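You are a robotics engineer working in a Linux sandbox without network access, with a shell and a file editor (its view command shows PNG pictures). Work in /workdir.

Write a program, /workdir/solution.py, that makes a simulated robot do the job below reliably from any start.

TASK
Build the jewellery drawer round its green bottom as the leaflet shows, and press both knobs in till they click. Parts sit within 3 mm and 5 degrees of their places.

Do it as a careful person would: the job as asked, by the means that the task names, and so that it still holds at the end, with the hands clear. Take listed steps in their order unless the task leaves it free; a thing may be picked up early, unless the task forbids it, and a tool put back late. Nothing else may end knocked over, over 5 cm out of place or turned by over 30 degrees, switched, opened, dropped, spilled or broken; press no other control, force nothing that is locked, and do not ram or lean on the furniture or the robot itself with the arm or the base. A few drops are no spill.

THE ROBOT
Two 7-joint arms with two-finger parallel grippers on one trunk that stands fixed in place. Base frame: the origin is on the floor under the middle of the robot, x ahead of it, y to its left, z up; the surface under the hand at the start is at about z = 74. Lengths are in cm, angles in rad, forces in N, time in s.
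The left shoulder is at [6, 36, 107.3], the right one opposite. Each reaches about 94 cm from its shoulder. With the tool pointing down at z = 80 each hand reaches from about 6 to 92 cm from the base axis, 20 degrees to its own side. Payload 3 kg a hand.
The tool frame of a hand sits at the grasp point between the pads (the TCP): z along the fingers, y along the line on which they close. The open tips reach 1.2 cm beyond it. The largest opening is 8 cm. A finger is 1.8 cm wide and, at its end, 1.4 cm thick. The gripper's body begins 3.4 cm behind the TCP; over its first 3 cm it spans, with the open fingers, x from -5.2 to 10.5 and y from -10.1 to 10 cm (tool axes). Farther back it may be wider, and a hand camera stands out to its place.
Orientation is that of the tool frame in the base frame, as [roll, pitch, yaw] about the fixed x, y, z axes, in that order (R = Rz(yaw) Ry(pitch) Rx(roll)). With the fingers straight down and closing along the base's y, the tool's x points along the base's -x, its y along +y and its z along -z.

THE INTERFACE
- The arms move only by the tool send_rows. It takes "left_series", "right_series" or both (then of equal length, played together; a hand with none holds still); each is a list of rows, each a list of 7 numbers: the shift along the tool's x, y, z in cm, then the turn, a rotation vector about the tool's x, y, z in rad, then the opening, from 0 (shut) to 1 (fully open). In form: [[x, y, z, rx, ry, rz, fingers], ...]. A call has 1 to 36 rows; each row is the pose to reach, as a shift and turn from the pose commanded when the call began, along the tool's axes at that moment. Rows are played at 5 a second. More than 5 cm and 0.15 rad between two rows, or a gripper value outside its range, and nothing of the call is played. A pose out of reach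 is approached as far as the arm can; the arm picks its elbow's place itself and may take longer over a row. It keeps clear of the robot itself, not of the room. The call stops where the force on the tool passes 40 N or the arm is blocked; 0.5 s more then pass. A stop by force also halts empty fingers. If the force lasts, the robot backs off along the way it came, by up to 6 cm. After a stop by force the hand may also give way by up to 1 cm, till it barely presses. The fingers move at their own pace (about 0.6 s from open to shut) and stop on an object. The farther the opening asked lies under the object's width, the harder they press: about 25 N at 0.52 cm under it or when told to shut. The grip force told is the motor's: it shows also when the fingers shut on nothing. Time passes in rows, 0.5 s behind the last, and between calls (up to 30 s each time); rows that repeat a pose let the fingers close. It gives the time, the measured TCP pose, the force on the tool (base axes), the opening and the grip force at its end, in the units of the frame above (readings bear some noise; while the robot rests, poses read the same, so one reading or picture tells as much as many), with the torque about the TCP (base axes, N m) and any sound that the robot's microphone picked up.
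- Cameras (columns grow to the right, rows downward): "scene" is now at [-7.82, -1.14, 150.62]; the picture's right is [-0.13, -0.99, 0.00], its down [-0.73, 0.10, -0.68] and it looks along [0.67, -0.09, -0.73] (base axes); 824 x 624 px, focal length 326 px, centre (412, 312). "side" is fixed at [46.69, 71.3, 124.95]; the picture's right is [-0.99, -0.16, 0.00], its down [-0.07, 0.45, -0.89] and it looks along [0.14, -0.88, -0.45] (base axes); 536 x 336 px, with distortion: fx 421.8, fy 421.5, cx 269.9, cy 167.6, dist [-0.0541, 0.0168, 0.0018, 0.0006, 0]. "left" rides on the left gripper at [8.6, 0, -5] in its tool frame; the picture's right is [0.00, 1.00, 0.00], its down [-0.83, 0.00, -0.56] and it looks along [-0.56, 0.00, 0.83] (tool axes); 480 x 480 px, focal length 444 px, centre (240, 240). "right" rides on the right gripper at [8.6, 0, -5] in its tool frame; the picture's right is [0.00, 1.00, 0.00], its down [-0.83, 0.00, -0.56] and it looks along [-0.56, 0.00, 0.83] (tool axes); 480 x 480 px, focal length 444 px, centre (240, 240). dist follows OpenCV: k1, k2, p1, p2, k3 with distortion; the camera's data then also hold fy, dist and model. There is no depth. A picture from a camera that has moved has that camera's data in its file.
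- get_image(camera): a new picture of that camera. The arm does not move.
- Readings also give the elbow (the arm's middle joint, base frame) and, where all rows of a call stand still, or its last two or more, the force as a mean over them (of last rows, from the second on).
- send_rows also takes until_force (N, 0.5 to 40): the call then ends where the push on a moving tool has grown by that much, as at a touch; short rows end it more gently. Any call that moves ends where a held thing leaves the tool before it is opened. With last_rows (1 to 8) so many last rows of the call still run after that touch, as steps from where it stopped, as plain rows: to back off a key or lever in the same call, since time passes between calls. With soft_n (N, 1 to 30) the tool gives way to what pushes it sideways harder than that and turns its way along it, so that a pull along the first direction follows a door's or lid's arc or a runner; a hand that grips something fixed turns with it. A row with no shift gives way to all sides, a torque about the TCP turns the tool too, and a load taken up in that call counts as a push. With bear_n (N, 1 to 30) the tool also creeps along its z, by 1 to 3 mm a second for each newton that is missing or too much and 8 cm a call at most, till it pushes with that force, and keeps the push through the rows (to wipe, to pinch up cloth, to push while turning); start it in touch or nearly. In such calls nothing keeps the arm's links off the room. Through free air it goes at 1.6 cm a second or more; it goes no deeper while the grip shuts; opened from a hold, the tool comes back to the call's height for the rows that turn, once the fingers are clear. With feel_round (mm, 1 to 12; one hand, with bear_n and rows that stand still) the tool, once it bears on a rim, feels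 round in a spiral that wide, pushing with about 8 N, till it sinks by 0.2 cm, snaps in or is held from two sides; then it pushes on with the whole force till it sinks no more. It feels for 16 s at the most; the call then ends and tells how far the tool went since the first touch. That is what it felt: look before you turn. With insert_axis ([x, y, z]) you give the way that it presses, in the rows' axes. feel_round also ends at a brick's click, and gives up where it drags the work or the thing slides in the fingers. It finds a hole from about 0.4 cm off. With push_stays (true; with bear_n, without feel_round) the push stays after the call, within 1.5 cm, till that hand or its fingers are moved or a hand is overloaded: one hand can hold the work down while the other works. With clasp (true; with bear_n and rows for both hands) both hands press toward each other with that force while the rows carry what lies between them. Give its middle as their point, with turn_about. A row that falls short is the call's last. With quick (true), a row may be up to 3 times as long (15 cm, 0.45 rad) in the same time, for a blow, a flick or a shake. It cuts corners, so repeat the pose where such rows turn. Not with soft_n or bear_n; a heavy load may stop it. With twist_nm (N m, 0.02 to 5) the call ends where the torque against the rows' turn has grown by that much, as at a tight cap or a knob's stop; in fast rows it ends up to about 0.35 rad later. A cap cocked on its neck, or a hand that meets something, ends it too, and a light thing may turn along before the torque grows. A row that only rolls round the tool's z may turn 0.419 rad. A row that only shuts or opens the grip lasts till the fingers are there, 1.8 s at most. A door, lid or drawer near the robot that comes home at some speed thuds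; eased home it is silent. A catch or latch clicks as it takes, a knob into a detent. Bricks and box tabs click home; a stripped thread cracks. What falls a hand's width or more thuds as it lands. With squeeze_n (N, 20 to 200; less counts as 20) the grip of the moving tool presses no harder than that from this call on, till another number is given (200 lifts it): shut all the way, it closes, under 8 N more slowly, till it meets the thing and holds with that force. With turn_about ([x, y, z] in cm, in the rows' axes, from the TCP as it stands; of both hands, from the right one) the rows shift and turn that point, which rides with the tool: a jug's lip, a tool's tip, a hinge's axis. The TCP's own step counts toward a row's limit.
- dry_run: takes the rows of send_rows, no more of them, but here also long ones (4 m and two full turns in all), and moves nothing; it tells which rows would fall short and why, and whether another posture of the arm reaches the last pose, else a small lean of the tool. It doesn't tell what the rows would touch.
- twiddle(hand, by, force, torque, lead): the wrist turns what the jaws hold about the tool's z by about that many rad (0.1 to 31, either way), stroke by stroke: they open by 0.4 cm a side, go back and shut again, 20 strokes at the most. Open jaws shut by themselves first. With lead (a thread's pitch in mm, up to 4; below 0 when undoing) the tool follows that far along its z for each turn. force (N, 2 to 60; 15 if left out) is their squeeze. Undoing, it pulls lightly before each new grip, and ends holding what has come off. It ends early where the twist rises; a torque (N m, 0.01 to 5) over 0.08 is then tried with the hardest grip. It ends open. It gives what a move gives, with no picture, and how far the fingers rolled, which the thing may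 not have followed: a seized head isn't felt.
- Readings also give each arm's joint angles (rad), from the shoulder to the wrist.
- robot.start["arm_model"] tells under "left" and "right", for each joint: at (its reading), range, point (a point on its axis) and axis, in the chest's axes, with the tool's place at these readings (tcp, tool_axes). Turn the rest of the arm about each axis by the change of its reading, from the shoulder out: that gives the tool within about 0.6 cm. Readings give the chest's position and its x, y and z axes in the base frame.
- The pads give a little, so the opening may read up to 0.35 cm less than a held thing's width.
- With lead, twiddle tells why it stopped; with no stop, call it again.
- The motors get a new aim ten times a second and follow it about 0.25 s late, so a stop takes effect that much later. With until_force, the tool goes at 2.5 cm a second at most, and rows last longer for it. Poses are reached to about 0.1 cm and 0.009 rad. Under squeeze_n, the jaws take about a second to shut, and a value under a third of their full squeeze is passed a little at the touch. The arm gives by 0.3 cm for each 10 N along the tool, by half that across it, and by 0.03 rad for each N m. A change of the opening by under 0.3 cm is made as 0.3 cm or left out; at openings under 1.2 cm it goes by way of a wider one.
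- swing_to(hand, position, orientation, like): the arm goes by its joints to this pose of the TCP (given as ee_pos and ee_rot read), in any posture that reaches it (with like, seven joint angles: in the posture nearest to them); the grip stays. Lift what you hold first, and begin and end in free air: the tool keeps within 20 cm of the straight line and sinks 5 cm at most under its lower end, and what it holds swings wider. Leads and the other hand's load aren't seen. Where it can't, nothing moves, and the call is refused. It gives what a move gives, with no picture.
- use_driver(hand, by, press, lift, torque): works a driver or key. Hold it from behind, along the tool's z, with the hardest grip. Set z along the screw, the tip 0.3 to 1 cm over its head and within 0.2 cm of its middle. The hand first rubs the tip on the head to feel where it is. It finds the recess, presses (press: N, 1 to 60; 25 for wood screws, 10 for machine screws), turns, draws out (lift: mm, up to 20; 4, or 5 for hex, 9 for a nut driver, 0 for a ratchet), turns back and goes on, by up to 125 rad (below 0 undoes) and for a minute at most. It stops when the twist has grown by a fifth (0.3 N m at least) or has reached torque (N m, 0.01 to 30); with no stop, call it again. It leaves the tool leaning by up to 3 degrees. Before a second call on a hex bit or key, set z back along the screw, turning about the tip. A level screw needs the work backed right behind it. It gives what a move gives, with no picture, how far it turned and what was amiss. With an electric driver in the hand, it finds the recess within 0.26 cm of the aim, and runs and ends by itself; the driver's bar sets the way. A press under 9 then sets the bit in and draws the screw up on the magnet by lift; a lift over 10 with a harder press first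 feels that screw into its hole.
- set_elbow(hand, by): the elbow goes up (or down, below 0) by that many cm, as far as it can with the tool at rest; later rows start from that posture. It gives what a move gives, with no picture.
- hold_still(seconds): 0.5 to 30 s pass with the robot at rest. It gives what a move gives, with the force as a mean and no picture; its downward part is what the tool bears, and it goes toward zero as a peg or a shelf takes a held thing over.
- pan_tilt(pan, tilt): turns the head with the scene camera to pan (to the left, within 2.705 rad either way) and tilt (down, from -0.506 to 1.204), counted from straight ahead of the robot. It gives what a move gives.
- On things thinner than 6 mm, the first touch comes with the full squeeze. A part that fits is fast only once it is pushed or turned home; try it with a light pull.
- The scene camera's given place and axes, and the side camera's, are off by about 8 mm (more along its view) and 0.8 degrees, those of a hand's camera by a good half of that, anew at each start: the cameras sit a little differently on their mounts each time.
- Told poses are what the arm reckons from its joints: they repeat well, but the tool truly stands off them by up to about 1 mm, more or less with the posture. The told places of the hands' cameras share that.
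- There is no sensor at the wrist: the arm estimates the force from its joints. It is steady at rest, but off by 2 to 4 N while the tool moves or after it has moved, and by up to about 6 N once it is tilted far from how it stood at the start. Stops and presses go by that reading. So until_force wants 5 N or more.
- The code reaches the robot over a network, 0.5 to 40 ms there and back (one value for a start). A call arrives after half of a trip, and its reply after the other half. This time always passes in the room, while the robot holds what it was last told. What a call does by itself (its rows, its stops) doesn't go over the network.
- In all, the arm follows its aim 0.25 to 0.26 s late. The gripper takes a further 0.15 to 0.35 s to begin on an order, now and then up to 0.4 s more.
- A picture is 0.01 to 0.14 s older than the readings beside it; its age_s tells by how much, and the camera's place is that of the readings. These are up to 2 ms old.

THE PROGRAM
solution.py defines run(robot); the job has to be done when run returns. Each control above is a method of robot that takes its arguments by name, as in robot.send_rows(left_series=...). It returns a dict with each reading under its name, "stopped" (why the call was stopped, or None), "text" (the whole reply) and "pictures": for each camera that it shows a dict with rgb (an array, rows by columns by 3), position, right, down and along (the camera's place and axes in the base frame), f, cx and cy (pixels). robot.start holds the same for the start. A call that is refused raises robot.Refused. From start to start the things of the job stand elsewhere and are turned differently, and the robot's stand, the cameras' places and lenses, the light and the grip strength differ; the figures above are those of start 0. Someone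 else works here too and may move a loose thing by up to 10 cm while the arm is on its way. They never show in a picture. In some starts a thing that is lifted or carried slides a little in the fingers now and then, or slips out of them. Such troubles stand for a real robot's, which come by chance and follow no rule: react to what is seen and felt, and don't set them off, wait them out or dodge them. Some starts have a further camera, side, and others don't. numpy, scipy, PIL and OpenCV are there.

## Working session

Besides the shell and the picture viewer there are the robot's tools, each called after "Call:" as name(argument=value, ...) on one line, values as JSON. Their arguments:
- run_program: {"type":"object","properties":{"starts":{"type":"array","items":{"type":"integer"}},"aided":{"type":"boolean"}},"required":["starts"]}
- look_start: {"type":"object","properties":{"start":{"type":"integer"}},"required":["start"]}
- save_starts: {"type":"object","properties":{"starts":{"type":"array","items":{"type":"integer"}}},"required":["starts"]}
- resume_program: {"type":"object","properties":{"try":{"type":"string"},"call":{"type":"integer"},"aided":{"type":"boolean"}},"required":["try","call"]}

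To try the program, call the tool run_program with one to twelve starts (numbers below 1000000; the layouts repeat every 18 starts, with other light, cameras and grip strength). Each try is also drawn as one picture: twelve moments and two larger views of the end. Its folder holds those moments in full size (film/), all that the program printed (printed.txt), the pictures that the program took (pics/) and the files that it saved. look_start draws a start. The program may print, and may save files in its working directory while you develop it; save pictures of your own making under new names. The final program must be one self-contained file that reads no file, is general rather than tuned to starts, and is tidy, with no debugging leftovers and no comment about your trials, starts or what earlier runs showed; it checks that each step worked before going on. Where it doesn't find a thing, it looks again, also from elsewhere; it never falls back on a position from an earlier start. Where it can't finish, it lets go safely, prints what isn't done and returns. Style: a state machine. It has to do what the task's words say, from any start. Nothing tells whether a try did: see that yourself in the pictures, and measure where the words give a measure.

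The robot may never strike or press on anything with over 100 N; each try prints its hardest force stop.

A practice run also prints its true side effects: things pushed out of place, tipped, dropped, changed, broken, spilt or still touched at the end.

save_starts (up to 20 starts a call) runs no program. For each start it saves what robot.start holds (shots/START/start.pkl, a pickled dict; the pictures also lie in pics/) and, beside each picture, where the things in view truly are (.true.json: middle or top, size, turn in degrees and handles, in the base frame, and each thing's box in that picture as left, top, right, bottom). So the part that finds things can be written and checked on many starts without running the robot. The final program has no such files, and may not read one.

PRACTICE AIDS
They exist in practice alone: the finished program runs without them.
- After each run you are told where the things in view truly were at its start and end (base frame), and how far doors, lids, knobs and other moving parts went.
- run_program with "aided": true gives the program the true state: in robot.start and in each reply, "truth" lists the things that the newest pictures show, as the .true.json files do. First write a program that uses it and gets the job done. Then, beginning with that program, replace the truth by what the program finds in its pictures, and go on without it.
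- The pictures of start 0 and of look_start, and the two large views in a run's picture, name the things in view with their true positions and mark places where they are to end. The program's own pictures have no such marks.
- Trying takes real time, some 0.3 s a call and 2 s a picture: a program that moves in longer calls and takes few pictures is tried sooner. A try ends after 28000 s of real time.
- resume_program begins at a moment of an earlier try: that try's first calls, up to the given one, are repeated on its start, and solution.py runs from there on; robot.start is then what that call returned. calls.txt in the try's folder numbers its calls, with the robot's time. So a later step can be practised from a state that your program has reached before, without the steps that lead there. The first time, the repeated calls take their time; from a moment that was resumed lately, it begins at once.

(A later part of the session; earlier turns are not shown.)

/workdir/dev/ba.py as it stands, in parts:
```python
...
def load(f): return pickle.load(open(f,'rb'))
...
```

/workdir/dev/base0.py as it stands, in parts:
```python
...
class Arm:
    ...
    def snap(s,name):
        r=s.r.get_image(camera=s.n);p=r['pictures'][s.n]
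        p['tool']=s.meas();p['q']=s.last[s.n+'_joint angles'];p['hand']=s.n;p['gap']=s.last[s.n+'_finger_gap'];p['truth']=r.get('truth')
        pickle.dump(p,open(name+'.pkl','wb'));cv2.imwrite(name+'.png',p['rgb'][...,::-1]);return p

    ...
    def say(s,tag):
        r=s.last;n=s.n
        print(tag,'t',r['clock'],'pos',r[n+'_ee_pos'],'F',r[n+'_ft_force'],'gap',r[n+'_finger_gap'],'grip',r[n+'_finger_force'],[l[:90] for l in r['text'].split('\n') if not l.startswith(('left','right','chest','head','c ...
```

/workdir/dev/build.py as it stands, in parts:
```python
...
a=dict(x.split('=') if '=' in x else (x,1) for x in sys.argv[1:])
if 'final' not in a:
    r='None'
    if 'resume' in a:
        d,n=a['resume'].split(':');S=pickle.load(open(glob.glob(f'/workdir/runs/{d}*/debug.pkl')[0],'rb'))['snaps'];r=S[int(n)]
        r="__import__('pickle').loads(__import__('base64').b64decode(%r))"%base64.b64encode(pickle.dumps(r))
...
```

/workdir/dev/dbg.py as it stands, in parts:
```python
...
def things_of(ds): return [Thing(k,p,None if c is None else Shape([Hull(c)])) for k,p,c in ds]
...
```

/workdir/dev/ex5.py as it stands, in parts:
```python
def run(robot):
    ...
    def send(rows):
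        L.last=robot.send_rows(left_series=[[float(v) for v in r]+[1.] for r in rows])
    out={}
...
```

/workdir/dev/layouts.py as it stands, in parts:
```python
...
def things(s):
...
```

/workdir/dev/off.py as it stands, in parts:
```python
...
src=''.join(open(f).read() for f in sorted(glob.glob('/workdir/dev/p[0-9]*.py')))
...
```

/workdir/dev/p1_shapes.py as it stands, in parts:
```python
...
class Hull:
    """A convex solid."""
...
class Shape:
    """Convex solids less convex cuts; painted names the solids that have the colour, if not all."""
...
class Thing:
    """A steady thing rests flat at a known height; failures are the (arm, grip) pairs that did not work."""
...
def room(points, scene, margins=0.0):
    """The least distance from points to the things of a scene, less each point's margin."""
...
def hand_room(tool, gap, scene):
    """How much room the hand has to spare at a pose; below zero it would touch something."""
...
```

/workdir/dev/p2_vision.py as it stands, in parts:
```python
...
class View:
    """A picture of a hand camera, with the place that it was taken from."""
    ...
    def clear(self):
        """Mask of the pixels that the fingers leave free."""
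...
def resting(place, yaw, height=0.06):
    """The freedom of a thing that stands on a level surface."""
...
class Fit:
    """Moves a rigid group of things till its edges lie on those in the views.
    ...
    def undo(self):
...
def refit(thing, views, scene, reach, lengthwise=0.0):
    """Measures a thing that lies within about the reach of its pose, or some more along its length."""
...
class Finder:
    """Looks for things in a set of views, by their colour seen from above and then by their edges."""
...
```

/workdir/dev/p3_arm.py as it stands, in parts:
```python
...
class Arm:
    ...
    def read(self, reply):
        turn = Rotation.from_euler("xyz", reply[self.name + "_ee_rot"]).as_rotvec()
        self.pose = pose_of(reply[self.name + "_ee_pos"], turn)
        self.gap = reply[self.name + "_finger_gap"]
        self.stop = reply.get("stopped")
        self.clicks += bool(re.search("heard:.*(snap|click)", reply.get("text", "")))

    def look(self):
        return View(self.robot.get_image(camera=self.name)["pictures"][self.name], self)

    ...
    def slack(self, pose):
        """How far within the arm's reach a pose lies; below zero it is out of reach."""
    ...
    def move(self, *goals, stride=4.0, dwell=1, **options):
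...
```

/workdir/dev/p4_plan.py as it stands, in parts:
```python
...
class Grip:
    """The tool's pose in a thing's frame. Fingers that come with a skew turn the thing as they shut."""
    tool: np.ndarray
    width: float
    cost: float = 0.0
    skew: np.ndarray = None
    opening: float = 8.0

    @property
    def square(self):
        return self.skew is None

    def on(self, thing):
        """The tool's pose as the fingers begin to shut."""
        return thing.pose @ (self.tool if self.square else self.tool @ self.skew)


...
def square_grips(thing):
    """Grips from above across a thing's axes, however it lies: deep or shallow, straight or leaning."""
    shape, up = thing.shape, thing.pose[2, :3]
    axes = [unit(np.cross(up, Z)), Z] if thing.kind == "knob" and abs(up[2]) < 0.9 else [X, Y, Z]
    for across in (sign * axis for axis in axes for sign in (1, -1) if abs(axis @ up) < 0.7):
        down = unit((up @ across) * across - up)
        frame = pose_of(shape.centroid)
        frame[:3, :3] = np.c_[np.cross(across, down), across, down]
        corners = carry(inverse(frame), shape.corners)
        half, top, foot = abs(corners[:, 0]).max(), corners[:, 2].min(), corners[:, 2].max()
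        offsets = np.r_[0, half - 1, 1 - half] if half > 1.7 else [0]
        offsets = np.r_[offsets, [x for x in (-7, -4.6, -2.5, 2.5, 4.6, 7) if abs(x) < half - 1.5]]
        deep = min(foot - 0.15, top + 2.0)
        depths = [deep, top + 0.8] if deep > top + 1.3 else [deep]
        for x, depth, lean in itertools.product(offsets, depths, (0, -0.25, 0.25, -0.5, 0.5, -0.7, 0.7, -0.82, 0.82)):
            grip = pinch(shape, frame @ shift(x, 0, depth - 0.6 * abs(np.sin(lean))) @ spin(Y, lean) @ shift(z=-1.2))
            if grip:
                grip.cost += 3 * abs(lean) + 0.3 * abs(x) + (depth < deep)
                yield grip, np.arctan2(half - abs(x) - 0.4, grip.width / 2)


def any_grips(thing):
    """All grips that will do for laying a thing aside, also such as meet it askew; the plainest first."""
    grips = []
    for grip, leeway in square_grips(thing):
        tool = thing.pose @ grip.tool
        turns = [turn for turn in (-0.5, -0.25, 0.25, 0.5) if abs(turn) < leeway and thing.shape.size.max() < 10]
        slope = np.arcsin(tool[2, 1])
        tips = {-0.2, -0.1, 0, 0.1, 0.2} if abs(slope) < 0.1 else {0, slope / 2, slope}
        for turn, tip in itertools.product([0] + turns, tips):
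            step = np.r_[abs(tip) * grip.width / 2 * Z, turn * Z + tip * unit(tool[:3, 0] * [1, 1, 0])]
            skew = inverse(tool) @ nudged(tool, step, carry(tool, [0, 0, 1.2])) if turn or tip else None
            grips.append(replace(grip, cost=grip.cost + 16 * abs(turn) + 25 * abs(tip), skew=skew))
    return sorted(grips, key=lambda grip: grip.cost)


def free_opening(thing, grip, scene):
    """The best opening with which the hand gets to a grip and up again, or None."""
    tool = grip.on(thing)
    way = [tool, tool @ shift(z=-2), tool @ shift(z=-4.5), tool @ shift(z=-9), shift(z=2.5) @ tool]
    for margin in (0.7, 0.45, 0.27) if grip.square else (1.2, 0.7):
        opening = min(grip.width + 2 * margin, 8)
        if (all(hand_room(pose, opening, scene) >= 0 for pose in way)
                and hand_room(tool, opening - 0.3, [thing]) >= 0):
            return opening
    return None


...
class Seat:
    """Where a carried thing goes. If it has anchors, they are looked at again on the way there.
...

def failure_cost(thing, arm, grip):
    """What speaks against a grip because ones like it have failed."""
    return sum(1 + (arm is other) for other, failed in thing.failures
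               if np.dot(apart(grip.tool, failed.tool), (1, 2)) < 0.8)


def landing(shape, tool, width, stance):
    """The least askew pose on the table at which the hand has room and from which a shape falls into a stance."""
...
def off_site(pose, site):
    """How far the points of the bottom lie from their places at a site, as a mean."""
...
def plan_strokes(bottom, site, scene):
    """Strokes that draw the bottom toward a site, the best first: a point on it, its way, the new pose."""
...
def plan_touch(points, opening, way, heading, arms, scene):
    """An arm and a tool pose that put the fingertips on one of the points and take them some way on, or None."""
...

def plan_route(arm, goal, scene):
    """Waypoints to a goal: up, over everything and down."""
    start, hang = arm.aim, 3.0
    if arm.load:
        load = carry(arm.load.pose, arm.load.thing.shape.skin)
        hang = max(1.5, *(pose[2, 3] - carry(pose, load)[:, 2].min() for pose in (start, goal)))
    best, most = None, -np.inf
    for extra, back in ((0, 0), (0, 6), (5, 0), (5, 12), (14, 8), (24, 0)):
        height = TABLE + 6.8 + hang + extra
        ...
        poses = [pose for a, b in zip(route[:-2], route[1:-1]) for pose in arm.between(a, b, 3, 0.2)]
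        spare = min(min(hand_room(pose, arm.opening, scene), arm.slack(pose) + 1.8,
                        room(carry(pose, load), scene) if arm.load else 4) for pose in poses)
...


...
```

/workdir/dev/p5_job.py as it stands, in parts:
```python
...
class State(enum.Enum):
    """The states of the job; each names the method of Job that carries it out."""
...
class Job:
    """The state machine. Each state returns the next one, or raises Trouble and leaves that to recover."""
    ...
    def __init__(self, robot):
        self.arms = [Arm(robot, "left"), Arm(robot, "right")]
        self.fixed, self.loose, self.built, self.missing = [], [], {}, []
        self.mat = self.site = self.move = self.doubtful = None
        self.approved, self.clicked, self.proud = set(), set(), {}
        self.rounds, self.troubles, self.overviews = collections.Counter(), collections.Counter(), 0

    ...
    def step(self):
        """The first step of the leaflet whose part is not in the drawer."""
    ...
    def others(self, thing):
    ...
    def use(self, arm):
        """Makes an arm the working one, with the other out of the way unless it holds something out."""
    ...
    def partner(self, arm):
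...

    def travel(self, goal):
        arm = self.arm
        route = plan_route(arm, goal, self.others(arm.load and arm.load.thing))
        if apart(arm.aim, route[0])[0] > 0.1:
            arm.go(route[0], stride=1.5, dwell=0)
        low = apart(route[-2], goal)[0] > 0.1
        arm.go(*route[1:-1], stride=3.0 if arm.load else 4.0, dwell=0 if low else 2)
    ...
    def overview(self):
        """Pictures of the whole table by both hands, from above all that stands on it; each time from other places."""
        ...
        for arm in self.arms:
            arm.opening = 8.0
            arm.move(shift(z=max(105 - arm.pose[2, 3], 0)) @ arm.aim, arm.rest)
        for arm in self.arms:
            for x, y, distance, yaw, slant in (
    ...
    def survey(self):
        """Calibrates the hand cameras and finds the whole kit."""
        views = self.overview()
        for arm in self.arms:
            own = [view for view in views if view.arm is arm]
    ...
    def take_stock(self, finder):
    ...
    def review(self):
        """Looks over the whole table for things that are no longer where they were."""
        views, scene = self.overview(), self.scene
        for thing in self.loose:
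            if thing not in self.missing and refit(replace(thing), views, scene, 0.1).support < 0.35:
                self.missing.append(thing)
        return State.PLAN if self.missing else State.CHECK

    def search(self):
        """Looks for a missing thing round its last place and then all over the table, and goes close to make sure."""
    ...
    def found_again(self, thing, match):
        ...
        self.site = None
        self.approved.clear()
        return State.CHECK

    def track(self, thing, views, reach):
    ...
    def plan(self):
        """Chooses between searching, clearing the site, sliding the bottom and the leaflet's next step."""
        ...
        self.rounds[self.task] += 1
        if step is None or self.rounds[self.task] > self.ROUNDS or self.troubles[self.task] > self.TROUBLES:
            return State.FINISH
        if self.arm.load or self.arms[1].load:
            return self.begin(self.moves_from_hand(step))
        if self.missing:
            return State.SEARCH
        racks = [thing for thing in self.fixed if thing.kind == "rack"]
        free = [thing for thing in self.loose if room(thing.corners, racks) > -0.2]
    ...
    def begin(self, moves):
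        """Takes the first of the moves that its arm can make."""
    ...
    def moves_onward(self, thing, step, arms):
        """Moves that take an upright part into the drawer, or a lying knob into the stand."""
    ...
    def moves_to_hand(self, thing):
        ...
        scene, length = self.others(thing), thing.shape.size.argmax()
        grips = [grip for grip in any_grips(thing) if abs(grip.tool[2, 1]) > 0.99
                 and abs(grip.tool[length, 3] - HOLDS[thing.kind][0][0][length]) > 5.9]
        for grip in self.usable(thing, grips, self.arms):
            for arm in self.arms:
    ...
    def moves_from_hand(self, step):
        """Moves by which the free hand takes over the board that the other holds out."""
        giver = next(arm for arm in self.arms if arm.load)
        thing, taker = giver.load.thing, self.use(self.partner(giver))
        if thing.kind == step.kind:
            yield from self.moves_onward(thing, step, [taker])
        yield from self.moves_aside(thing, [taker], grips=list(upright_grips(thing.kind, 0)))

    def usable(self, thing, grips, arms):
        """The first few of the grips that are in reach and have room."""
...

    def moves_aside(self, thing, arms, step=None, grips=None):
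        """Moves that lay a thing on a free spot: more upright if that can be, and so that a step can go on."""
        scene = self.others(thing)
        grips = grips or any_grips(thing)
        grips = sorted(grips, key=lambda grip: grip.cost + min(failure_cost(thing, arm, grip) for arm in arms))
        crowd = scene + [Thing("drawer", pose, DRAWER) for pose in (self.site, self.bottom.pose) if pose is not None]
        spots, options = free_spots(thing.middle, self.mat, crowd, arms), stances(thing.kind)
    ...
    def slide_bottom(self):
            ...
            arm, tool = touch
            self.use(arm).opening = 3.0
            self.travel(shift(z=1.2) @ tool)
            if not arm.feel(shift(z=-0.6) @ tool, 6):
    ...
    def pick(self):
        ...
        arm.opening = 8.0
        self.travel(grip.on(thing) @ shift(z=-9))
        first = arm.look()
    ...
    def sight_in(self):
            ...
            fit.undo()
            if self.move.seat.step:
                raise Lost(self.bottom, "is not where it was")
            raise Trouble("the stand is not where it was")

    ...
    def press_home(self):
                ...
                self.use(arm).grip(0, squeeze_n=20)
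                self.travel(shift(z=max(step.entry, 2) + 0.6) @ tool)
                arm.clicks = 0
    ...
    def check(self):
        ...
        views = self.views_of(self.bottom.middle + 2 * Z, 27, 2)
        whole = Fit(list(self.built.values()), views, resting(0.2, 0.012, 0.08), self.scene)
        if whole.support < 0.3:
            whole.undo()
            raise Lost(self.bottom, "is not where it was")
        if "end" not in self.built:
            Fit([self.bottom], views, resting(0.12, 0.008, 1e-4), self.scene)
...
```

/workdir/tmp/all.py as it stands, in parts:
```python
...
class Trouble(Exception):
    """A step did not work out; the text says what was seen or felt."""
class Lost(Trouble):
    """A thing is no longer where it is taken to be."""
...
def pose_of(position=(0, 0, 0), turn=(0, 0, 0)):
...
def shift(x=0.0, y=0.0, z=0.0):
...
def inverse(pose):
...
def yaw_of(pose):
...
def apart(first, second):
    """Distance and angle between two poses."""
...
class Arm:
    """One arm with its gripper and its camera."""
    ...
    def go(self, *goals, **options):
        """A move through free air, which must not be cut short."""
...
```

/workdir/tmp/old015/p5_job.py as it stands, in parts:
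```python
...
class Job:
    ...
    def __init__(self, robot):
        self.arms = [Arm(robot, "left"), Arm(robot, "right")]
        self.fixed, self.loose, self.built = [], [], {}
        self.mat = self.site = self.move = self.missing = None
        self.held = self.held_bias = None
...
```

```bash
            if glance.support > 0.25 or glance.count < 60:
                return None
        seated = Fit([part], views, resting(0.12, 0.15 / size, 1e-4), scene)
        probe = replace(part, steady=False)
        free = refit(probe, views, scene, 0.25)
        rise = (probe.corners - part.corners)[:, 2].max()
        off = inverse(guided_pose(step, self.built)) @ drawer_frame(step.name, part, self.bottom.pose) @ PLACES[step.name]
        LOG.write(f"  FLAW {step.name}: off {off[:3, 3].round(2)} turned {yaw_of(off):.3f} support {seated.support:.2f} free {free.support:.2f} rise {rise:.2f} proud {self.proud.get(step.name)}\n")
        if step.name in self.clicked:
            return None
        if free.support > seated.support + 0.12 and rise > 0.25 and self.proud.get(step.name, 1) > 0.3:
            return "stands high"
        if seated.support < 0.25:
            return "is not in its place"
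        if norm(off[:2, 3]) > 0.27 or abs(yaw_of(off)) > min(0.07, 0.6 / size):
            return "sits askew"
        return None

    def take_out(self, step):
        """Counts a part as loose again; it is looked for and then fitted anew."""
        part = self.built.pop(step.name)
        self.loose.append(part)
        self.missing.append(part)
        self.proud.pop(step.name, None)
        self.troubles[step.name] += 1

    # -- states: trouble and the end

    def recover(self, state, trouble):
        """Tells the state that follows a trouble."""
        print(f"{state.value}: {trouble}")
        self.troubles[self.task] += 1
        count = self.troubles[self.task]
        if isinstance(trouble, Lost) and trouble.thing not in self.missing:
            self.missing.append(trouble.thing)
        if state in (State.PICK, State.HOLD_OUT, State.APPROACH, State.ALIGN, State.LOWER):
            self.move.thing.failures.append((self.move.arm, self.move.grip))
        if state in (State.FINISH, State.RELEASE) and count > self.TROUBLES:
            return State.DONE
        if any(arm.load for arm in self.arms):
            return State.RELEASE if state is State.PUT_BACK or count > self.TROUBLES else State.PUT_BACK
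        if count > self.TROUBLES:
            return State.FINISH
        if not self.built:
            return State.SURVEY
        return State.PLAN if self.missing else State.REVIEW if count % 2 == 0 else State.CHECK

    def put_back(self):
        """Chooses where the held thing is set down after a trouble: where it came from, or on a free spot."""
        arm = self.use(next(arm for arm in self.arms if arm.load))
        load, origin = arm.load, arm.load.origin
        arm.load.origin, load.thing.pose = None, arm.pose @ load.pose
        if origin is not None:
            self.move = Move(load.thing, arm, load.grip, Seat(lambda: origin))
        else:
            self.move = next(self.moves_aside(load.thing, [arm], grips=[replace(load.grip, skew=None)]), None)
        return State.SET_DOWN if self.move else State.RELEASE

    def release(self):
        """Lets the held thing straight down till it touches, and opens the fingers."""
        arm = self.use(next(arm for arm in self.arms if arm.load))
        load = arm.load
        arm.feel(shift(z=TABLE - arm.aim[2, 3]) @ arm.aim, 6, 0.4)
        load.thing.pose = arm.pose @ load.pose
        arm.grip(arm.gap + 1.5)
        arm.move(shift(z=7) @ arm.aim, stride=0.6)
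        raise Lost(load.thing, "has been let go")

    def finish(self):
        """Takes both hands clear."""
        if any(arm.load for arm in self.arms):
            return State.PUT_BACK
        for arm in self.arms:
            arm.move(shift(z=max(TABLE + 14 - arm.aim[2, 3], 0)) @ arm.aim, stride=1.5)
        for arm in list(self.arms):
            self.use(arm).opening = 8.0
            self.travel(arm.rest)
        return State.DONE


def run(robot):
    Job(robot).run()
E
python3 - <<'E'
p=open('/workdir/dev/p3_arm.py').read()
p=p.replace('''    def __init__(self, thing, grip, view, scene):
        self.thing, self.grip, self.origin, self.width = thing, grip, thing.pose, view.arm.gap''','''    def __init__(self, thing, grip, origin, view, scene):
        self.thing, self.grip, self.origin, self.width = thing, grip, origin, view.arm.gap''')
open('/workdir/dev/p3_arm.py','w').write(p)
p=open('/workdir/dev/p4_plan.py').read()
a=p.index('def landings(');b=p.index('def free_spots(')
p=p[:a]+'''def landing(shape, tool, width, stance):
    """The least askew pose on the table at which the hand has room and from which a shape falls into a stance."""
    axis = np.cross((stance @ tool)[:3, 2], -Z)
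    limit = 0.7 * tipping(shape, stance, unit(np.cross(axis, Z))) if norm(axis) > 0.1 else 0.0
    for askew in np.arange(0, min(limit, 0.55) + 1e-6, 0.06):
        pose = on_table(shape, spin(unit(axis), askew) @ stance)
        if hand_room(pose @ tool, width + 0.5, []) >= -0.03:
            return pose
    return None


'''+p[b:]
open('/workdir/dev/p4_plan.py','w').write(p)
p=open('/workdir/dev/p5_job.py').read()
p=p.replace('''            landing = functools.lru_cache(lambda key: next(landings(thing, np.reshape(key, (4, 4)), stance), None))
            for grip in self.usable(thing, (grip for grip in grips if landing(tuple(grip.tool.flat))), arms):
                pose = landing(tuple(grip.tool.flat))
''','''            poses = {key: landing(thing.shape, grip.tool, grip.width, stance)
                     for key, grip in {id(grip.tool): grip for grip in grips}.items()}
            for grip in self.usable(thing, (grip for grip in grips if poses[id(grip.tool)] is not None), arms):
                pose = poses[id(grip.tool)]
''').replace('''        sure = [part for name, part in self.built.items() if name == "bottom" or name in self.approved]
''','')
open('/workdir/dev/p5_job.py','w').write(p)
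E
export OMP_NUM_THREADS=1 OPENBLAS_NUM_THREADS=1; python3 tmp/t8.py | sed 's/np.float64//g' | grep -v "^   "
```

```text
face [(((0.0), (0.0), (1.0)), (0.3)), (((0.0), (1.0), (0.0)), (1.27)), (((0.0), (-1.0), (0.0)), (1.25))]
left side [(((0.0), (0.0), (1.0)), (0.18)), (((1.0), (0.0), (0.0)), (1.38)), (((-1.0), (0.0), (0.0)), (1.36))]
right side [(((0.0), (0.0), (1.0)), (0.18)), (((1.0), (0.0), (0.0)), (1.36)), (((-1.0), (0.0), (0.0)), (1.38))]
end [(((0.0), (0.0), (1.0)), (0.18)), (((0.0), (1.0), (0.0)), (1.36)), (((0.0), (-1.0), (0.0)), (1.38))]
long divider [(((0.0), (0.0), (1.0)), (0.24)), (((0.0), (1.0), (0.0)), (1.33))]
short divider [(((0.0), (0.0), (1.0)), (0.23)), (((1.0), (0.0), (0.0)), (1.33))]
roll [(((0.0), (0.0), (1.0)), (0.62)), (((1.0), (0.0), (0.0)), (0.3)), (((0.0), (1.0), (0.0)), (0.55))]
pillow [(((0.0), (0.0), (1.0)), (1.07)), (((0.0), (0.99), (-0.12)), (0.51)), (((0.87), (0.0), (-0.5)), (0.44)), (((0.0), (0.0), (-1.0)), (0.34))]
cover [(((0.0), (0.0), (1.0)), (1.38)), (((0.0), (1.0), (0.04)), (0.14)), (((0.0), (0.0), (-1.0)), (1.4))]
knob [(((-1.0), (0.0), (-0.02)), (0.19)), (((-0.0), (0.0), (-1.0)), (0.76))]
pull [(((0.0), (0.0), (1.0)), (0.31)), (((0.97), (-0.23), (-0.0)), (0.31)), (((0.0), (1.0), (0.0)), (0.63)), (((0.0), (-1.0), (0.0)), (0.3)), (((-0.97), (-0.23), (-0.0)), (0.31))]
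```

```bash
cd /workdir; python3 - <<'E'
def sub(f,*pairs):
    p=open(f).read()
    for a,b in zip(pairs[::2],pairs[1::2]):
        assert p.count(a)==1,(f,a,p.count(a))
        p=p.replace(a,b)
    open(f,'w').write(p)
open('dev/sub.py','w').write('''def sub(f,*pairs):
    f='/workdir/dev/'+{'0':'p0_math','1':'p1_shapes','2':'p2_vision','3':'p3_arm','4':'p4_plan','5':'p5_job'}.get(str(f),f)+'.py';p=open(f).read()
    for a,b in zip(pairs[::2],pairs[1::2]):
        assert p.count(a)==1,(f,a,p.count(a))
        p=p.replace(a,b)
    open(f,'w').write(p)
''')
sub('dev/p4_plan.py','''    """The tool's pose in a thing's frame. Fingers that come with a skew turn the thing as they shut."""''',
'''    """The tool's pose in a thing's frame, and the landing at which the thing can be let go on the table.

    Fingers that come with a skew turn the thing as they shut; leeway is how much of that it will follow.
    """''','''    skew: np.ndarray = None
    opening: float = 8.0
''','''    leeway: float = 0.0
    skew: np.ndarray = None
    landing: np.ndarray = None
    opening: float = 8.0
''','''                grip.cost += 3 * abs(lean) + 0.3 * abs(x) + (depth < deep)
                yield grip, np.arctan2(half - abs(x) - 0.4, grip.width / 2)


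def any_grips(thing):
    """All grips that will do for laying a thing aside, also such as meet it askew; the plainest first."""
    grips = []
    for grip, leeway in square_grips(thing):
''','''                yield replace(grip, cost=grip.cost + 3 * abs(lean) + 0.3 * abs(x) + (depth < deep),
                              leeway=np.arctan2(half - abs(x) - 0.4, grip.width / 2) * (shape.size.max() < 10))


def with_skews(thing, grips):
    """The grips, and such as meet the thing turned or tipped a little against them."""
    for grip in grips:
''',"if abs(turn) < leeway and thing.shape.size.max() < 10]","if abs(turn) < grip.leeway]",
'''            grips.append(replace(grip, cost=grip.cost + 16 * abs(turn) + 25 * abs(tip), skew=skew))
    return sorted(grips, key=lambda grip: grip.cost)
''','''            yield replace(grip, cost=grip.cost + 16 * abs(turn) + 25 * abs(tip), skew=skew)
''','''def landing(shape, tool, width, stance):''','def landing(shape, grip, stance):','(stance @ tool)[:3, 2]','(stance @ grip.tool)[:3, 2]','hand_room(pose @ tool, width + 0.5, [])','hand_room(pose @ grip.tool, grip.width + 0.5, [])',
'''def failure_cost(thing''','''def usable(thing, grips, arms, scene):
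    """The best few of the grips that are in reach and have room."""
    grips = sorted(grips, key=lambda grip: grip.cost + min(failure_cost(thing, arm, grip) for arm in arms))
    near = (grip for grip in grips
            if any(min(arm.slack(grip.on(thing)), arm.slack(grip.on(thing) @ shift(z=-9))) > 0 for arm in arms))
    return itertools.islice((grip for grip in near if arms[0].load or free_opening(thing, grip, scene)), 6)


def failure_cost(thing''')
p=open('dev/p5_job.py').read()
a=p.index('    def usable(');b=p.index('    def moves_aside(');p=p[:a]+p[b:];open('dev/p5_job.py','w').write(p)
sub('dev/p5_job.py','''        grips = grips or any_grips(thing)
        grips = sorted(grips, key=lambda grip: grip.cost + min(failure_cost(thing, arm, grip) for arm in arms))
''','','''            poses = {key: landing(thing.shape, grip.tool, grip.width, stance)
                     for key, grip in {id(grip.tool): grip for grip in grips}.items()}
            for grip in self.usable(thing, (grip for grip in grips if poses[id(grip.tool)] is not None), arms):
                pose = poses[id(grip.tool)]
                seats = [Seat(lambda pose=pose_of(spot * [1, 1, 0], turn * Z) @ pose: pose, rests=inverse(pose) @ stance, cost=cost)
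''','''            landed = [replace(grip, landing=landing(thing.shape, grip, stance)) for grip in grips or square_grips(thing)]
            landed = [grip for grip in landed if grip.landing is not None]
            for grip in usable(thing, landed if grips else with_skews(thing, landed), arms, scene):
                seats = [Seat(lambda pose=pose_of(spot * [1, 1, 0], turn * Z) @ grip.landing: pose,
                              rests=inverse(grip.landing) @ stance, cost=cost)
''','for grip in any_grips(thing) if abs(grip.tool[2, 1])','for grip in square_grips(thing) if abs(grip.tool[2, 1])',
'self.usable(thing, grips, self.arms):','usable(thing, with_skews(thing, grips), self.arms, scene):',
'''        if self.arm.load or self.arms[1].load:
            return self.begin(self.moves_from_hand(step))
        if self.missing:
            return State.SEARCH
''','''        if self.holder:
            self.use(self.partner(self.holder))
            return self.begin(self.moves_from_hand(step))
        if self.missing:
            return State.SEARCH
        if self.pending:
            return self.pending.pop()
        if step is None:
            return State.FINISH
''','if step is None or self.rounds','if self.rounds',
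'''        giver = next(arm for arm in self.arms if arm.load)
        thing, taker = giver.load.thing, self.use(self.partner(giver))
        if thing.kind == step.kind:
            yield from self.moves_onward(thing, step, [taker])
        yield from self.moves_aside(thing, [taker], grips''','''        thing = self.holder.load.thing
        if step and thing.kind == step.kind:
            yield from self.moves_onward(thing, step, [self.arm])
        yield from self.moves_aside(thing, [self.arm], grips''',
'''    @property
    def scene(self):''','''    @property
    def holder(self):
        """The arm that holds something, if one does."""
        return next((arm for arm in self.arms if arm.load), None)

    @property
    def scene(self):''',
'''        if any(arm.load for arm in self.arms):
            return State.RELEASE''','''        if self.holder:
            return State.RELEASE''','''        if any(arm.load for arm in self.arms):
            return State.PUT_BACK''','''        if self.holder:
            return State.PUT_BACK''',
'''        arm = self.use(next(arm for arm in self.arms if arm.load))
        load, origin''','''        arm = self.use(self.holder)
        load, origin''','''        arm = self.use(next(arm for arm in self.arms if arm.load))
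''','''        arm = self.use(self.holder)
''',
'''        if not self.built:
            return State.SURVEY
        return State.PLAN if self.missing else State.REVIEW if count % 2 == 0 else State.CHECK
''','''        return State.PLAN if self.built else State.SURVEY
''','''        if state in (State.FINISH, State.RELEASE) and''','''        self.pending = [State.CHECK] + [State.REVIEW] * (count % 2 == 0) if self.built else []
        if state in (State.FINISH, State.RELEASE) and''',
'''self.fixed, self.loose, self.built, self.missing = [], [], {}, []''','''self.fixed, self.loose, self.built = [], [], {}
        self.missing, self.pending = [], []''',
'''        views, scene = self.overview(), self.scene
''','''        views = self.overview()
''','refit(replace(thing), views, scene, 0.1)','refit(replace(thing), views, self.others(thing), 0.1)','        return State.PLAN if self.missing else State.CHECK\n','        return State.PLAN\n',
'''        self.approved.clear()
        return State.CHECK''','''        self.approved.clear()
        self.pending = [State.CHECK]
        return State.PLAN''',
'''            if self.move.seat.step:
                raise Lost(self.bottom, "is not where it was")
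            raise Trouble("the stand is not where it was")''','''            raise Trouble(f"the place for the {load.thing.kind} is not where it was")''',
'''        whole = Fit(list(self.built.values()), views, resting(0.2, 0.012, 0.08), self.scene)
        if whole.support < 0.3:
            whole.undo()
            raise Lost(self.bottom, "is not where it was")
''','''        for reach in (0.2, 1.0):
            whole = Fit(list(self.built.values()), views, resting(reach, 0.06 * reach, 0.08), self.scene)
            if whole.support > 0.35:
                break
            whole.undo()
        else:
            raise Lost(self.bottom, "is not where it was")
''','proud {self.proud.get(step.name)}\\n")','proud {self.proud.get(step.name)}\\n")  # DEV',
'''    def travel(self, goal):
        arm = self.arm
        route = plan_route(arm, goal, self.others(arm.load and arm.load.thing))
        if apart(arm.aim, route[0])[0] > 0.1:
            arm.go(route[0], stride=1.5, dwell=0)
''','''    def travel(self, goal, opening=8.0):
        """Takes the working hand up, across and down to a pose; empty fingers are set once they are clear."""
        arm = self.arm
        opening = arm.opening if arm.load else opening
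        route = plan_route(arm, goal, arm.gap if arm.load else opening, self.others(arm.load and arm.load.thing))
        if apart(arm.aim, route[0])[0] > 0.1:
            arm.go(route[0], stride=1.5, dwell=0)
        arm.opening = opening
''','''        self.use(arm).opening = 8.0
        views = []''','''        self.use(arm)
        views = []''','''            arm.opening = 8.0
            arm.move(shift(z=max(105 - arm.pose[2, 3], 0)) @ arm.aim, arm.rest)
''','''            arm.move(shift(z=max(105 - arm.pose[2, 3], 0)) @ arm.aim)
            arm.opening = 8.0
            arm.go(arm.rest)
''','''            self.use(arm).opening = 3.0
            self.travel(shift(z=1.2) @ tool)''','''            self.use(arm)
            self.travel(shift(z=1.2) @ tool, 3.0)''','''        arm.opening = 8.0
        self.travel(grip.on''','''        self.travel(grip.on''','''            self.use(arm).opening = 8.0
            self.travel(arm.rest)''','''            self.travel(self.use(arm).rest)''','self.travel(shift(z=max(step.entry, 2) + 0.6) @ tool)','self.travel(shift(z=max(step.entry, 2) + 0.6) @ tool, 0.0)')
sub('dev/p4_plan.py','def plan_route(arm, goal, scene):','def plan_route(arm, goal, opening, scene):','hand_room(pose, arm.opening, scene)','hand_room(pose, opening, scene)')
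sub('dev/build.py',"if 'final' not in a:","if 'final' in a: src=''.join(l for l in src.splitlines(True) if not l.rstrip().endswith('# DEV'))\nelse:")
E
cat > dev/hook.py <<'E'

# ---- dev hook
import pickle, base64, time as _time, re as _re, traceback, builtins
np.set_printoptions(precision=3, suppress=True, linewidth=170)
class Logged:
    def __init__(s, r): s.r = r; s.start = r.start; s.Refused = r.Refused; s.n = RESUME['n'] if RESUME else 0; s.truth = {}; s.clock = 0
    def __getattr__(s, name):
        f = getattr(s.r, name)
        def call(**k):
            try: out = f(**k)
            except s.Refused as e: LOG.write('  REFUSED %s %s\n' % (name, e)); raise
            s.n += 1; s.clock = out.get('clock', s.clock)
            if name == 'get_image': s.truth = out.get('truth') or []
            elif name == 'dry_run':
                if 'short' in out['text']: LOG.write('  #%d dry %s\n' % (s.n, out['text'][:200].replace('\n', ' ')))
            else:
                h = 'left' if 'left_series' in k or k.get('hand') == 'left' else 'right'
                rows = k.get(h + '_series', []); q = out.get(h + '_joint angles', [0] * 7)
                snd = ' '.join(l[:90] for l in out['text'].split('\n') if _re.search('heard|out of reach', l))
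                LOG.write('  #%d t%.0f %s n%d %s p%s F%s gap%.2f %s %s%s\n' % (s.n, s.clock, h[0], len(rows), ' '.join('%s=%s' % (a[:5], b) for a, b in k.items() if 'series' not in a),
                    np.round(out.get(h + '_ee_pos', 0), 2), np.round(out.get(h + '_ft_force', 0), 0), out.get(h + '_finger_gap', 0), _re.sub(r' \(\w+ hand\)', '', (out['stopped'] or '').replace('the force on the tool changed by as much as was asked', 'TOUCH').split('; the commanded')[0]), snd, ' FLIP %s' % q if abs(q[2]) > 1.1 else '')); LOG.flush()
            return out
        return call
LOG = open('log.txt', 'w'); ROB = [None]
def print(*a):
    t = '[%d t%.0f] ' % (ROB[0].n, ROB[0].clock) + ' '.join(map(str, a)); LOG.write(t + '\n')
    if _re.search('Not done|is built', t): builtins.print(t)
_fit = Fit.__init__; FITS = []; STATE = ['']
def _dump_things(ts): return [(t.kind, t.pose, [h.corners for h in t.shape.solids] if t.kind in ('rack', 'hand') else None, t.steady) for t in ts]
def _load_things(ds): return [Thing(k, p, None if c is None else Shape([Hull(h) for h in c]), st) for k, p, c, st in ds]
_view = View.__init__
def _v(s, picture, arm):
    _view(s, picture, arm); s.n = ROB[0].n
    VIEWS[s.n] = dict(tool=s.tool, told=s.told, gap=arm.gap, hand=arm.name, f=s.focal, cx=picture['cx'], cy=picture['cy'], truth=ROB[0].truth, correction=arm.correction, mat=arm.mat, state=STATE[0])
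    cv2.imwrite('v%04d.jpg' % s.n, s.rgb[..., ::-1], [cv2.IMWRITE_JPEG_QUALITY, 98, cv2.IMWRITE_JPEG_SAMPLING_FACTOR, cv2.IMWRITE_JPEG_SAMPLING_FACTOR_444])
View.__init__ = _v; VIEWS = {}
def _f(s, things, views, spread, scene=()):
    _fit(s, things, views, spread, scene)
    if STATE[0] in ('survey', 'search'): return
    d = s.step
    LOG.write('  fit%d %s %s sup %.2f/%.2f n %d %s %s\n' % (len(FITS), things[0].kind if len(things) < 2 else len(things), [v.n for v in views][:3], s.support, s.weakest, s.count, d[:3].round(2), d[3:].round(3)))
    FITS.append(dict(things=_dump_things(things), start=s.start, views=[v.n for v in views], spread=spread, loads=[_dump_things([v.load]) if v.load is not v.fingers else None for v in views],
                     scene=_dump_things([t for t in scene if t not in things]), state=STATE[0]))
Fit.__init__ = _f
def snapshot(J, state):
    return pickle.loads(pickle.dumps(dict(n=ROB[0].n, state=state, fixed=_dump_things(J.fixed), loose=_dump_things(J.loose), built=dict(zip(J.built, _dump_things(J.built.values()))), mat=J.mat.corners,
                missing=[J.loose.index(t) if t in J.loose else -1 for t in J.missing], pending=[p.value for p in J.pending],
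                plain={k: v for k, v in vars(J).items() if k in ('site', 'clicked', 'approved', 'proud', 'overviews')},
                arms=[{k: v for k, v in vars(a).items() if k not in ('robot', 'load')} for a in J.arms])))
def restore(robot, d):
    J = Job.__new__(Job); A = Arm.__init__
    Arm.__init__ = lambda s, r, n: None
    J.__init__(robot); Arm.__init__ = A
    for a, v in zip(J.arms, d['arms']): vars(a).update(v); a.robot = robot; a.load = None
    J.fixed, J.loose = _load_things(d['fixed']), _load_things(d['loose']); J.built = dict(zip(d['built'], _load_things(d['built'].values())))
    J.mat = Hull(d['mat']); vars(J).update(d['plain']); J.missing = [J.loose[i] if i >= 0 else J.bottom for i in d['missing']]; J.pending = [State(p) for p in d['pending']]
    return J
HOOKS = []
def run(robot):
    robot = ROB[0] = Logged(robot); SN = {}
    J = restore(robot, RESUME) if RESUME else Job(robot)
    def wrap_state(name):
        f = getattr(Job, name)
        def g(s):
            STATE[0] = name; m = J.move
            LOG.write('== %s #%d %s\n' % (name, robot.n, (m.thing.kind, m.arm.name, m.seat.step and m.seat.step.name, 'lean %.2f' % np.arccos(-m.grip.on(m.thing)[2, 2].clip(-1, 1)), 'width %.1f open %.1f' % (m.grip.width, m.grip.opening), '' if m.grip.square else 'skew') if name == 'pick' else ''))
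            if name in ('plan', 'search', 'check') and not J.holder:
                SN[robot.n] = snapshot(J, name)
                if STOP and name == 'plan' and J.step and J.step.name == STOP: return State.DONE
            try:
                for h in HOOKS:
                    r = h(J, name)
                    if r: return r
                return f(s)
            except Trouble: raise
            except Exception: print(traceback.format_exc()); raise
        setattr(Job, name, g)
    for st in State:
        if st is not State.DONE: wrap_state(st.value)
    try: J.run(State(RESUME['state']) if RESUME else State.SURVEY)
    finally:
        pickle.dump(dict(views=VIEWS, fits=FITS, snaps=SN), open('debug.pkl', 'wb')); print('calls', robot.n, 'cpu %.0f' % _time.process_time()); LOG.close()
E
python3 - <<'E'
import sys;sys.path.insert(0,'/workdir/dev');from sub import sub
sub('dbg',"def things_of(ds): return [Thing(k,p,None if c is None else Shape([Hull(c)])) for k,p,c in ds]","def things_of(ds): return [Thing(k,p,None if c is None else Shape([Hull(h) for h in c]),st) for k,p,c,st in ds]",
"cv2.imread(s.dir+'/v%04d.png'%n)[...,::-1]","cv2.imread(s.dir+'/v%04d.jpg'%n)[...,::-1]","cv2.imread(s.dir+'/v%04d.png'%n)/255.","cv2.imread(s.dir+'/v%04d.jpg'%n)/255.","a.gap=d['gap']","a.gap=d['gap'];a.mat=d['mat']")
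E
cat > tmp/t6.py <<'E'
exec(open('/workdir/dev/off.py').read())
class Rb:
    class Refused(Exception): pass
    def dry_run(s,**k): return {'text':'ok'}
def mkjob(s):
    r=Rb();r.start=pickle.load(open(f'/workdir/shots/{s%18}/start.pkl','rb'));J=Job(r);J.overviews=1
    c=f'tmp/stock{s}.pkl'
    try:
        d,m=pickle.load(open(c,'rb'));T=[[Thing(k,p,None if c is None else Shape([Hull(c)])) for k,p,c in g] for g in d];J.fixed,J.loose,J.built,J.mat=T[0],T[1],{'bottom':T[2][0]},Hull(m)
    except FileNotFoundError:
        V,arms=survey(s);J.take_stock(Finder(V));pickle.dump(([[(t.kind,t.pose,t.shape.corners if t.kind=='rack' else None) for t in g] for g in (J.fixed,J.loose,[J.bottom])],J.mat.corners),open(c,'wb'))
    for a in J.arms: a.aim=a.pose=a.rest
    J.travel=lambda *a:None
    return J
class FL: pass
def tele(J):
    m=J.move;lean=np.degrees(np.arccos(-m.grip.on(m.thing)[2,2].clip(-1,1)));J.arms.sort(key=lambda a:a is not m.arm)
    for a in J.arms: a.load=None;a.aim=a.pose=a.rest
    plan_route(m.arm,m.grip.on(m.thing)@shift(z=-9),8,J.scene)
    m.thing.pose=m.seat.locate()@m.seat.rests;m.thing.steady=True
    if m.seat.offer: m.arm.load=FL();m.arm.load.thing=m.thing;m.arm.aim=m.arm.pose=m.thing.pose@m.grip.tool;m.arm.gap=m.grip.width
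    if m.seat.step: J.loose.remove(m.thing);J.built[m.seat.step.name]=m.thing
    return m.arm.name[0].upper()+('' if m.seat.step else '^' if m.seat.offer else '*' if not m.seat.anchors else '+')+m.thing.kind[:6].strip()+('%.0f'%lean if lean>2 else '')+('' if m.grip.square else 's')
def slide(J):
    b=J.bottom;p0=b.pose;n=0
    while off_site(b.pose,J.site)>=.7:
        sc=J.others(b);o=next((pose for pt,way,pose in plan_strokes(b,J.site,sc) if plan_touch([pt],3.,way,yaw_of(b.pose),J.arms,sc)),None)
        if o is None or n>15: raise Trouble('stuck %d off %.1f'%(n,off_site(b.pose,J.site)))
        b.pose=o;n+=1
    J.site=b.pose;J.approved.add('bottom')
    return 'SITE %s %.0f->%.0f (%d)'%((J.site[:2,3]-p0[:2,3]).round(),np.degrees(yaw_of(p0)),np.degrees(yaw_of(J.site)),n)
def sim(J,until=None):
    L=[]
    try:
        while len(L)<45 and not(until and until(J)):
            st=J.plan()
            if st is State.PICK: L.append(tele(J))
            elif st is State.SLIDE_BOTTOM: L.append(slide(J))
            else: break
        if st is State.FINISH and J.step: L.append('GAVE UP')
    except Trouble as e: L.append('TROUBLE '+str(e))
    return L
if __name__=='__main__' and len(sys.argv)>1 and 't6' in sys.argv[0]:
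  for s in map(int,sys.argv[1:]):
    J=mkjob(s);t=time.time();L=sim(J)
    print(s,'%.0fs'%(time.time()-t),*L,flush=True)
E
rm tmp/stock*.pkl; export OMP_NUM_THREADS=1 OPENBLAS_NUM_THREADS=1; (python3 tmp/t6.py 0 19 20 22 24 > tmp/o1 2>&1 &  python3 tmp/t6.py 25 28 29 31 33 > tmp/o2 2>&1; wait); cat tmp/o1 tmp/o2
```

```text
0 4s SITE [-7. 11.] -21->-88 (4) Lface Lleft s Rright Rend Rlong d Lshort Lshort Rroll Rroll Rroll R*pillow40s Rpillow Rcover26 Rcover R+knob49 Rknob R+knob29 Rknob Rpull Lpull
19 5s R*cover SITE [-2. -4.] -92->-90 (1) Rface Lleft s Lright Lend Llong d Lshort Lshort Lroll Rroll Rroll Rpillow Rcover Rcover R+knob23 Rknob R*knob14 R+knob37 Rknob Lpull L*pull Lpull
20 3s SITE [-7.  1.] -92->-92 (1) Lface Lleft s Lright Rend Llong d Lshort Lshort Rroll Rroll17 Rroll R*pillow14 Rpillow Rcover Rcover R+knob23 Rknob R+knob49 Rknob Rpull Rpull
22 3s R*pull SITE [-2.  0.] -89->-89 (1) Rface Lleft s Lright Lend Llong d Lshort Lshort Lroll Lroll Rroll Rpillow Rcover Rcover R+knob49 Rknob R+knob49 Rknob Rpull34 Lpull
24 4s SITE [-3.  3.] -80->-90 (1) Lface Lleft s Lright Rend Rlong d Lshort Lshort Rroll Rroll Rroll Rpillow17 Rcover R*cover Rcover R+knob49 Rknob R*knob R+knob29 Rknob L*pull14 Rpull Rpull34
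25 4s L*roll SITE [-4.  1.] -84->-91 (1) Lface Lleft s Rright Rend Rlong d Rshort Lshort Rroll Rroll Rroll Rpillow Rcover Rcover R+knob37 Rknob L*knob R+knob49 Rknob Lpull Lpull
28 3s SITE [-7. -5.] -91->-91 (1) L*knob14 Lface Lleft s Lright Lend Llong d Lshort Lshort Rroll Rroll Rroll17 Rpillow Rcover34 Rcover R+knob49 Rknob R+knob49 Rknob Rpull Rpull
29 3s R*knob14 SITE [-2.  1.] -95->-95 (1) Rface26 Lleft s Lright Rend Rlong d Lshort Lshort Rroll Rroll Rroll Rpillow Rcover Rcover R+knob37 Rknob R*knob R+knob49 Rknob Rpull Lpull
31 3s SITE [-4.  5.] -96->-96 (1) Lface Lleft s Lright Lend Llong d Lshort Lshort Rroll Rroll17 Rroll Rpillow Lcover Rcover9 R+knob49 Rknob L*knob R+knob23 Rknob Rpull Rpull
33 6s L*knob SITE [0. 0.] -91->-91 (0) Lface Lleft s Rright Rend Rlong d Lshort Lshort Rroll Rroll R*roll31s Rroll R*pillow Rpillow Rcover Rcover R+knob23 Rknob R*knob6s R+knob29 Rknob Rpull Rpull
```

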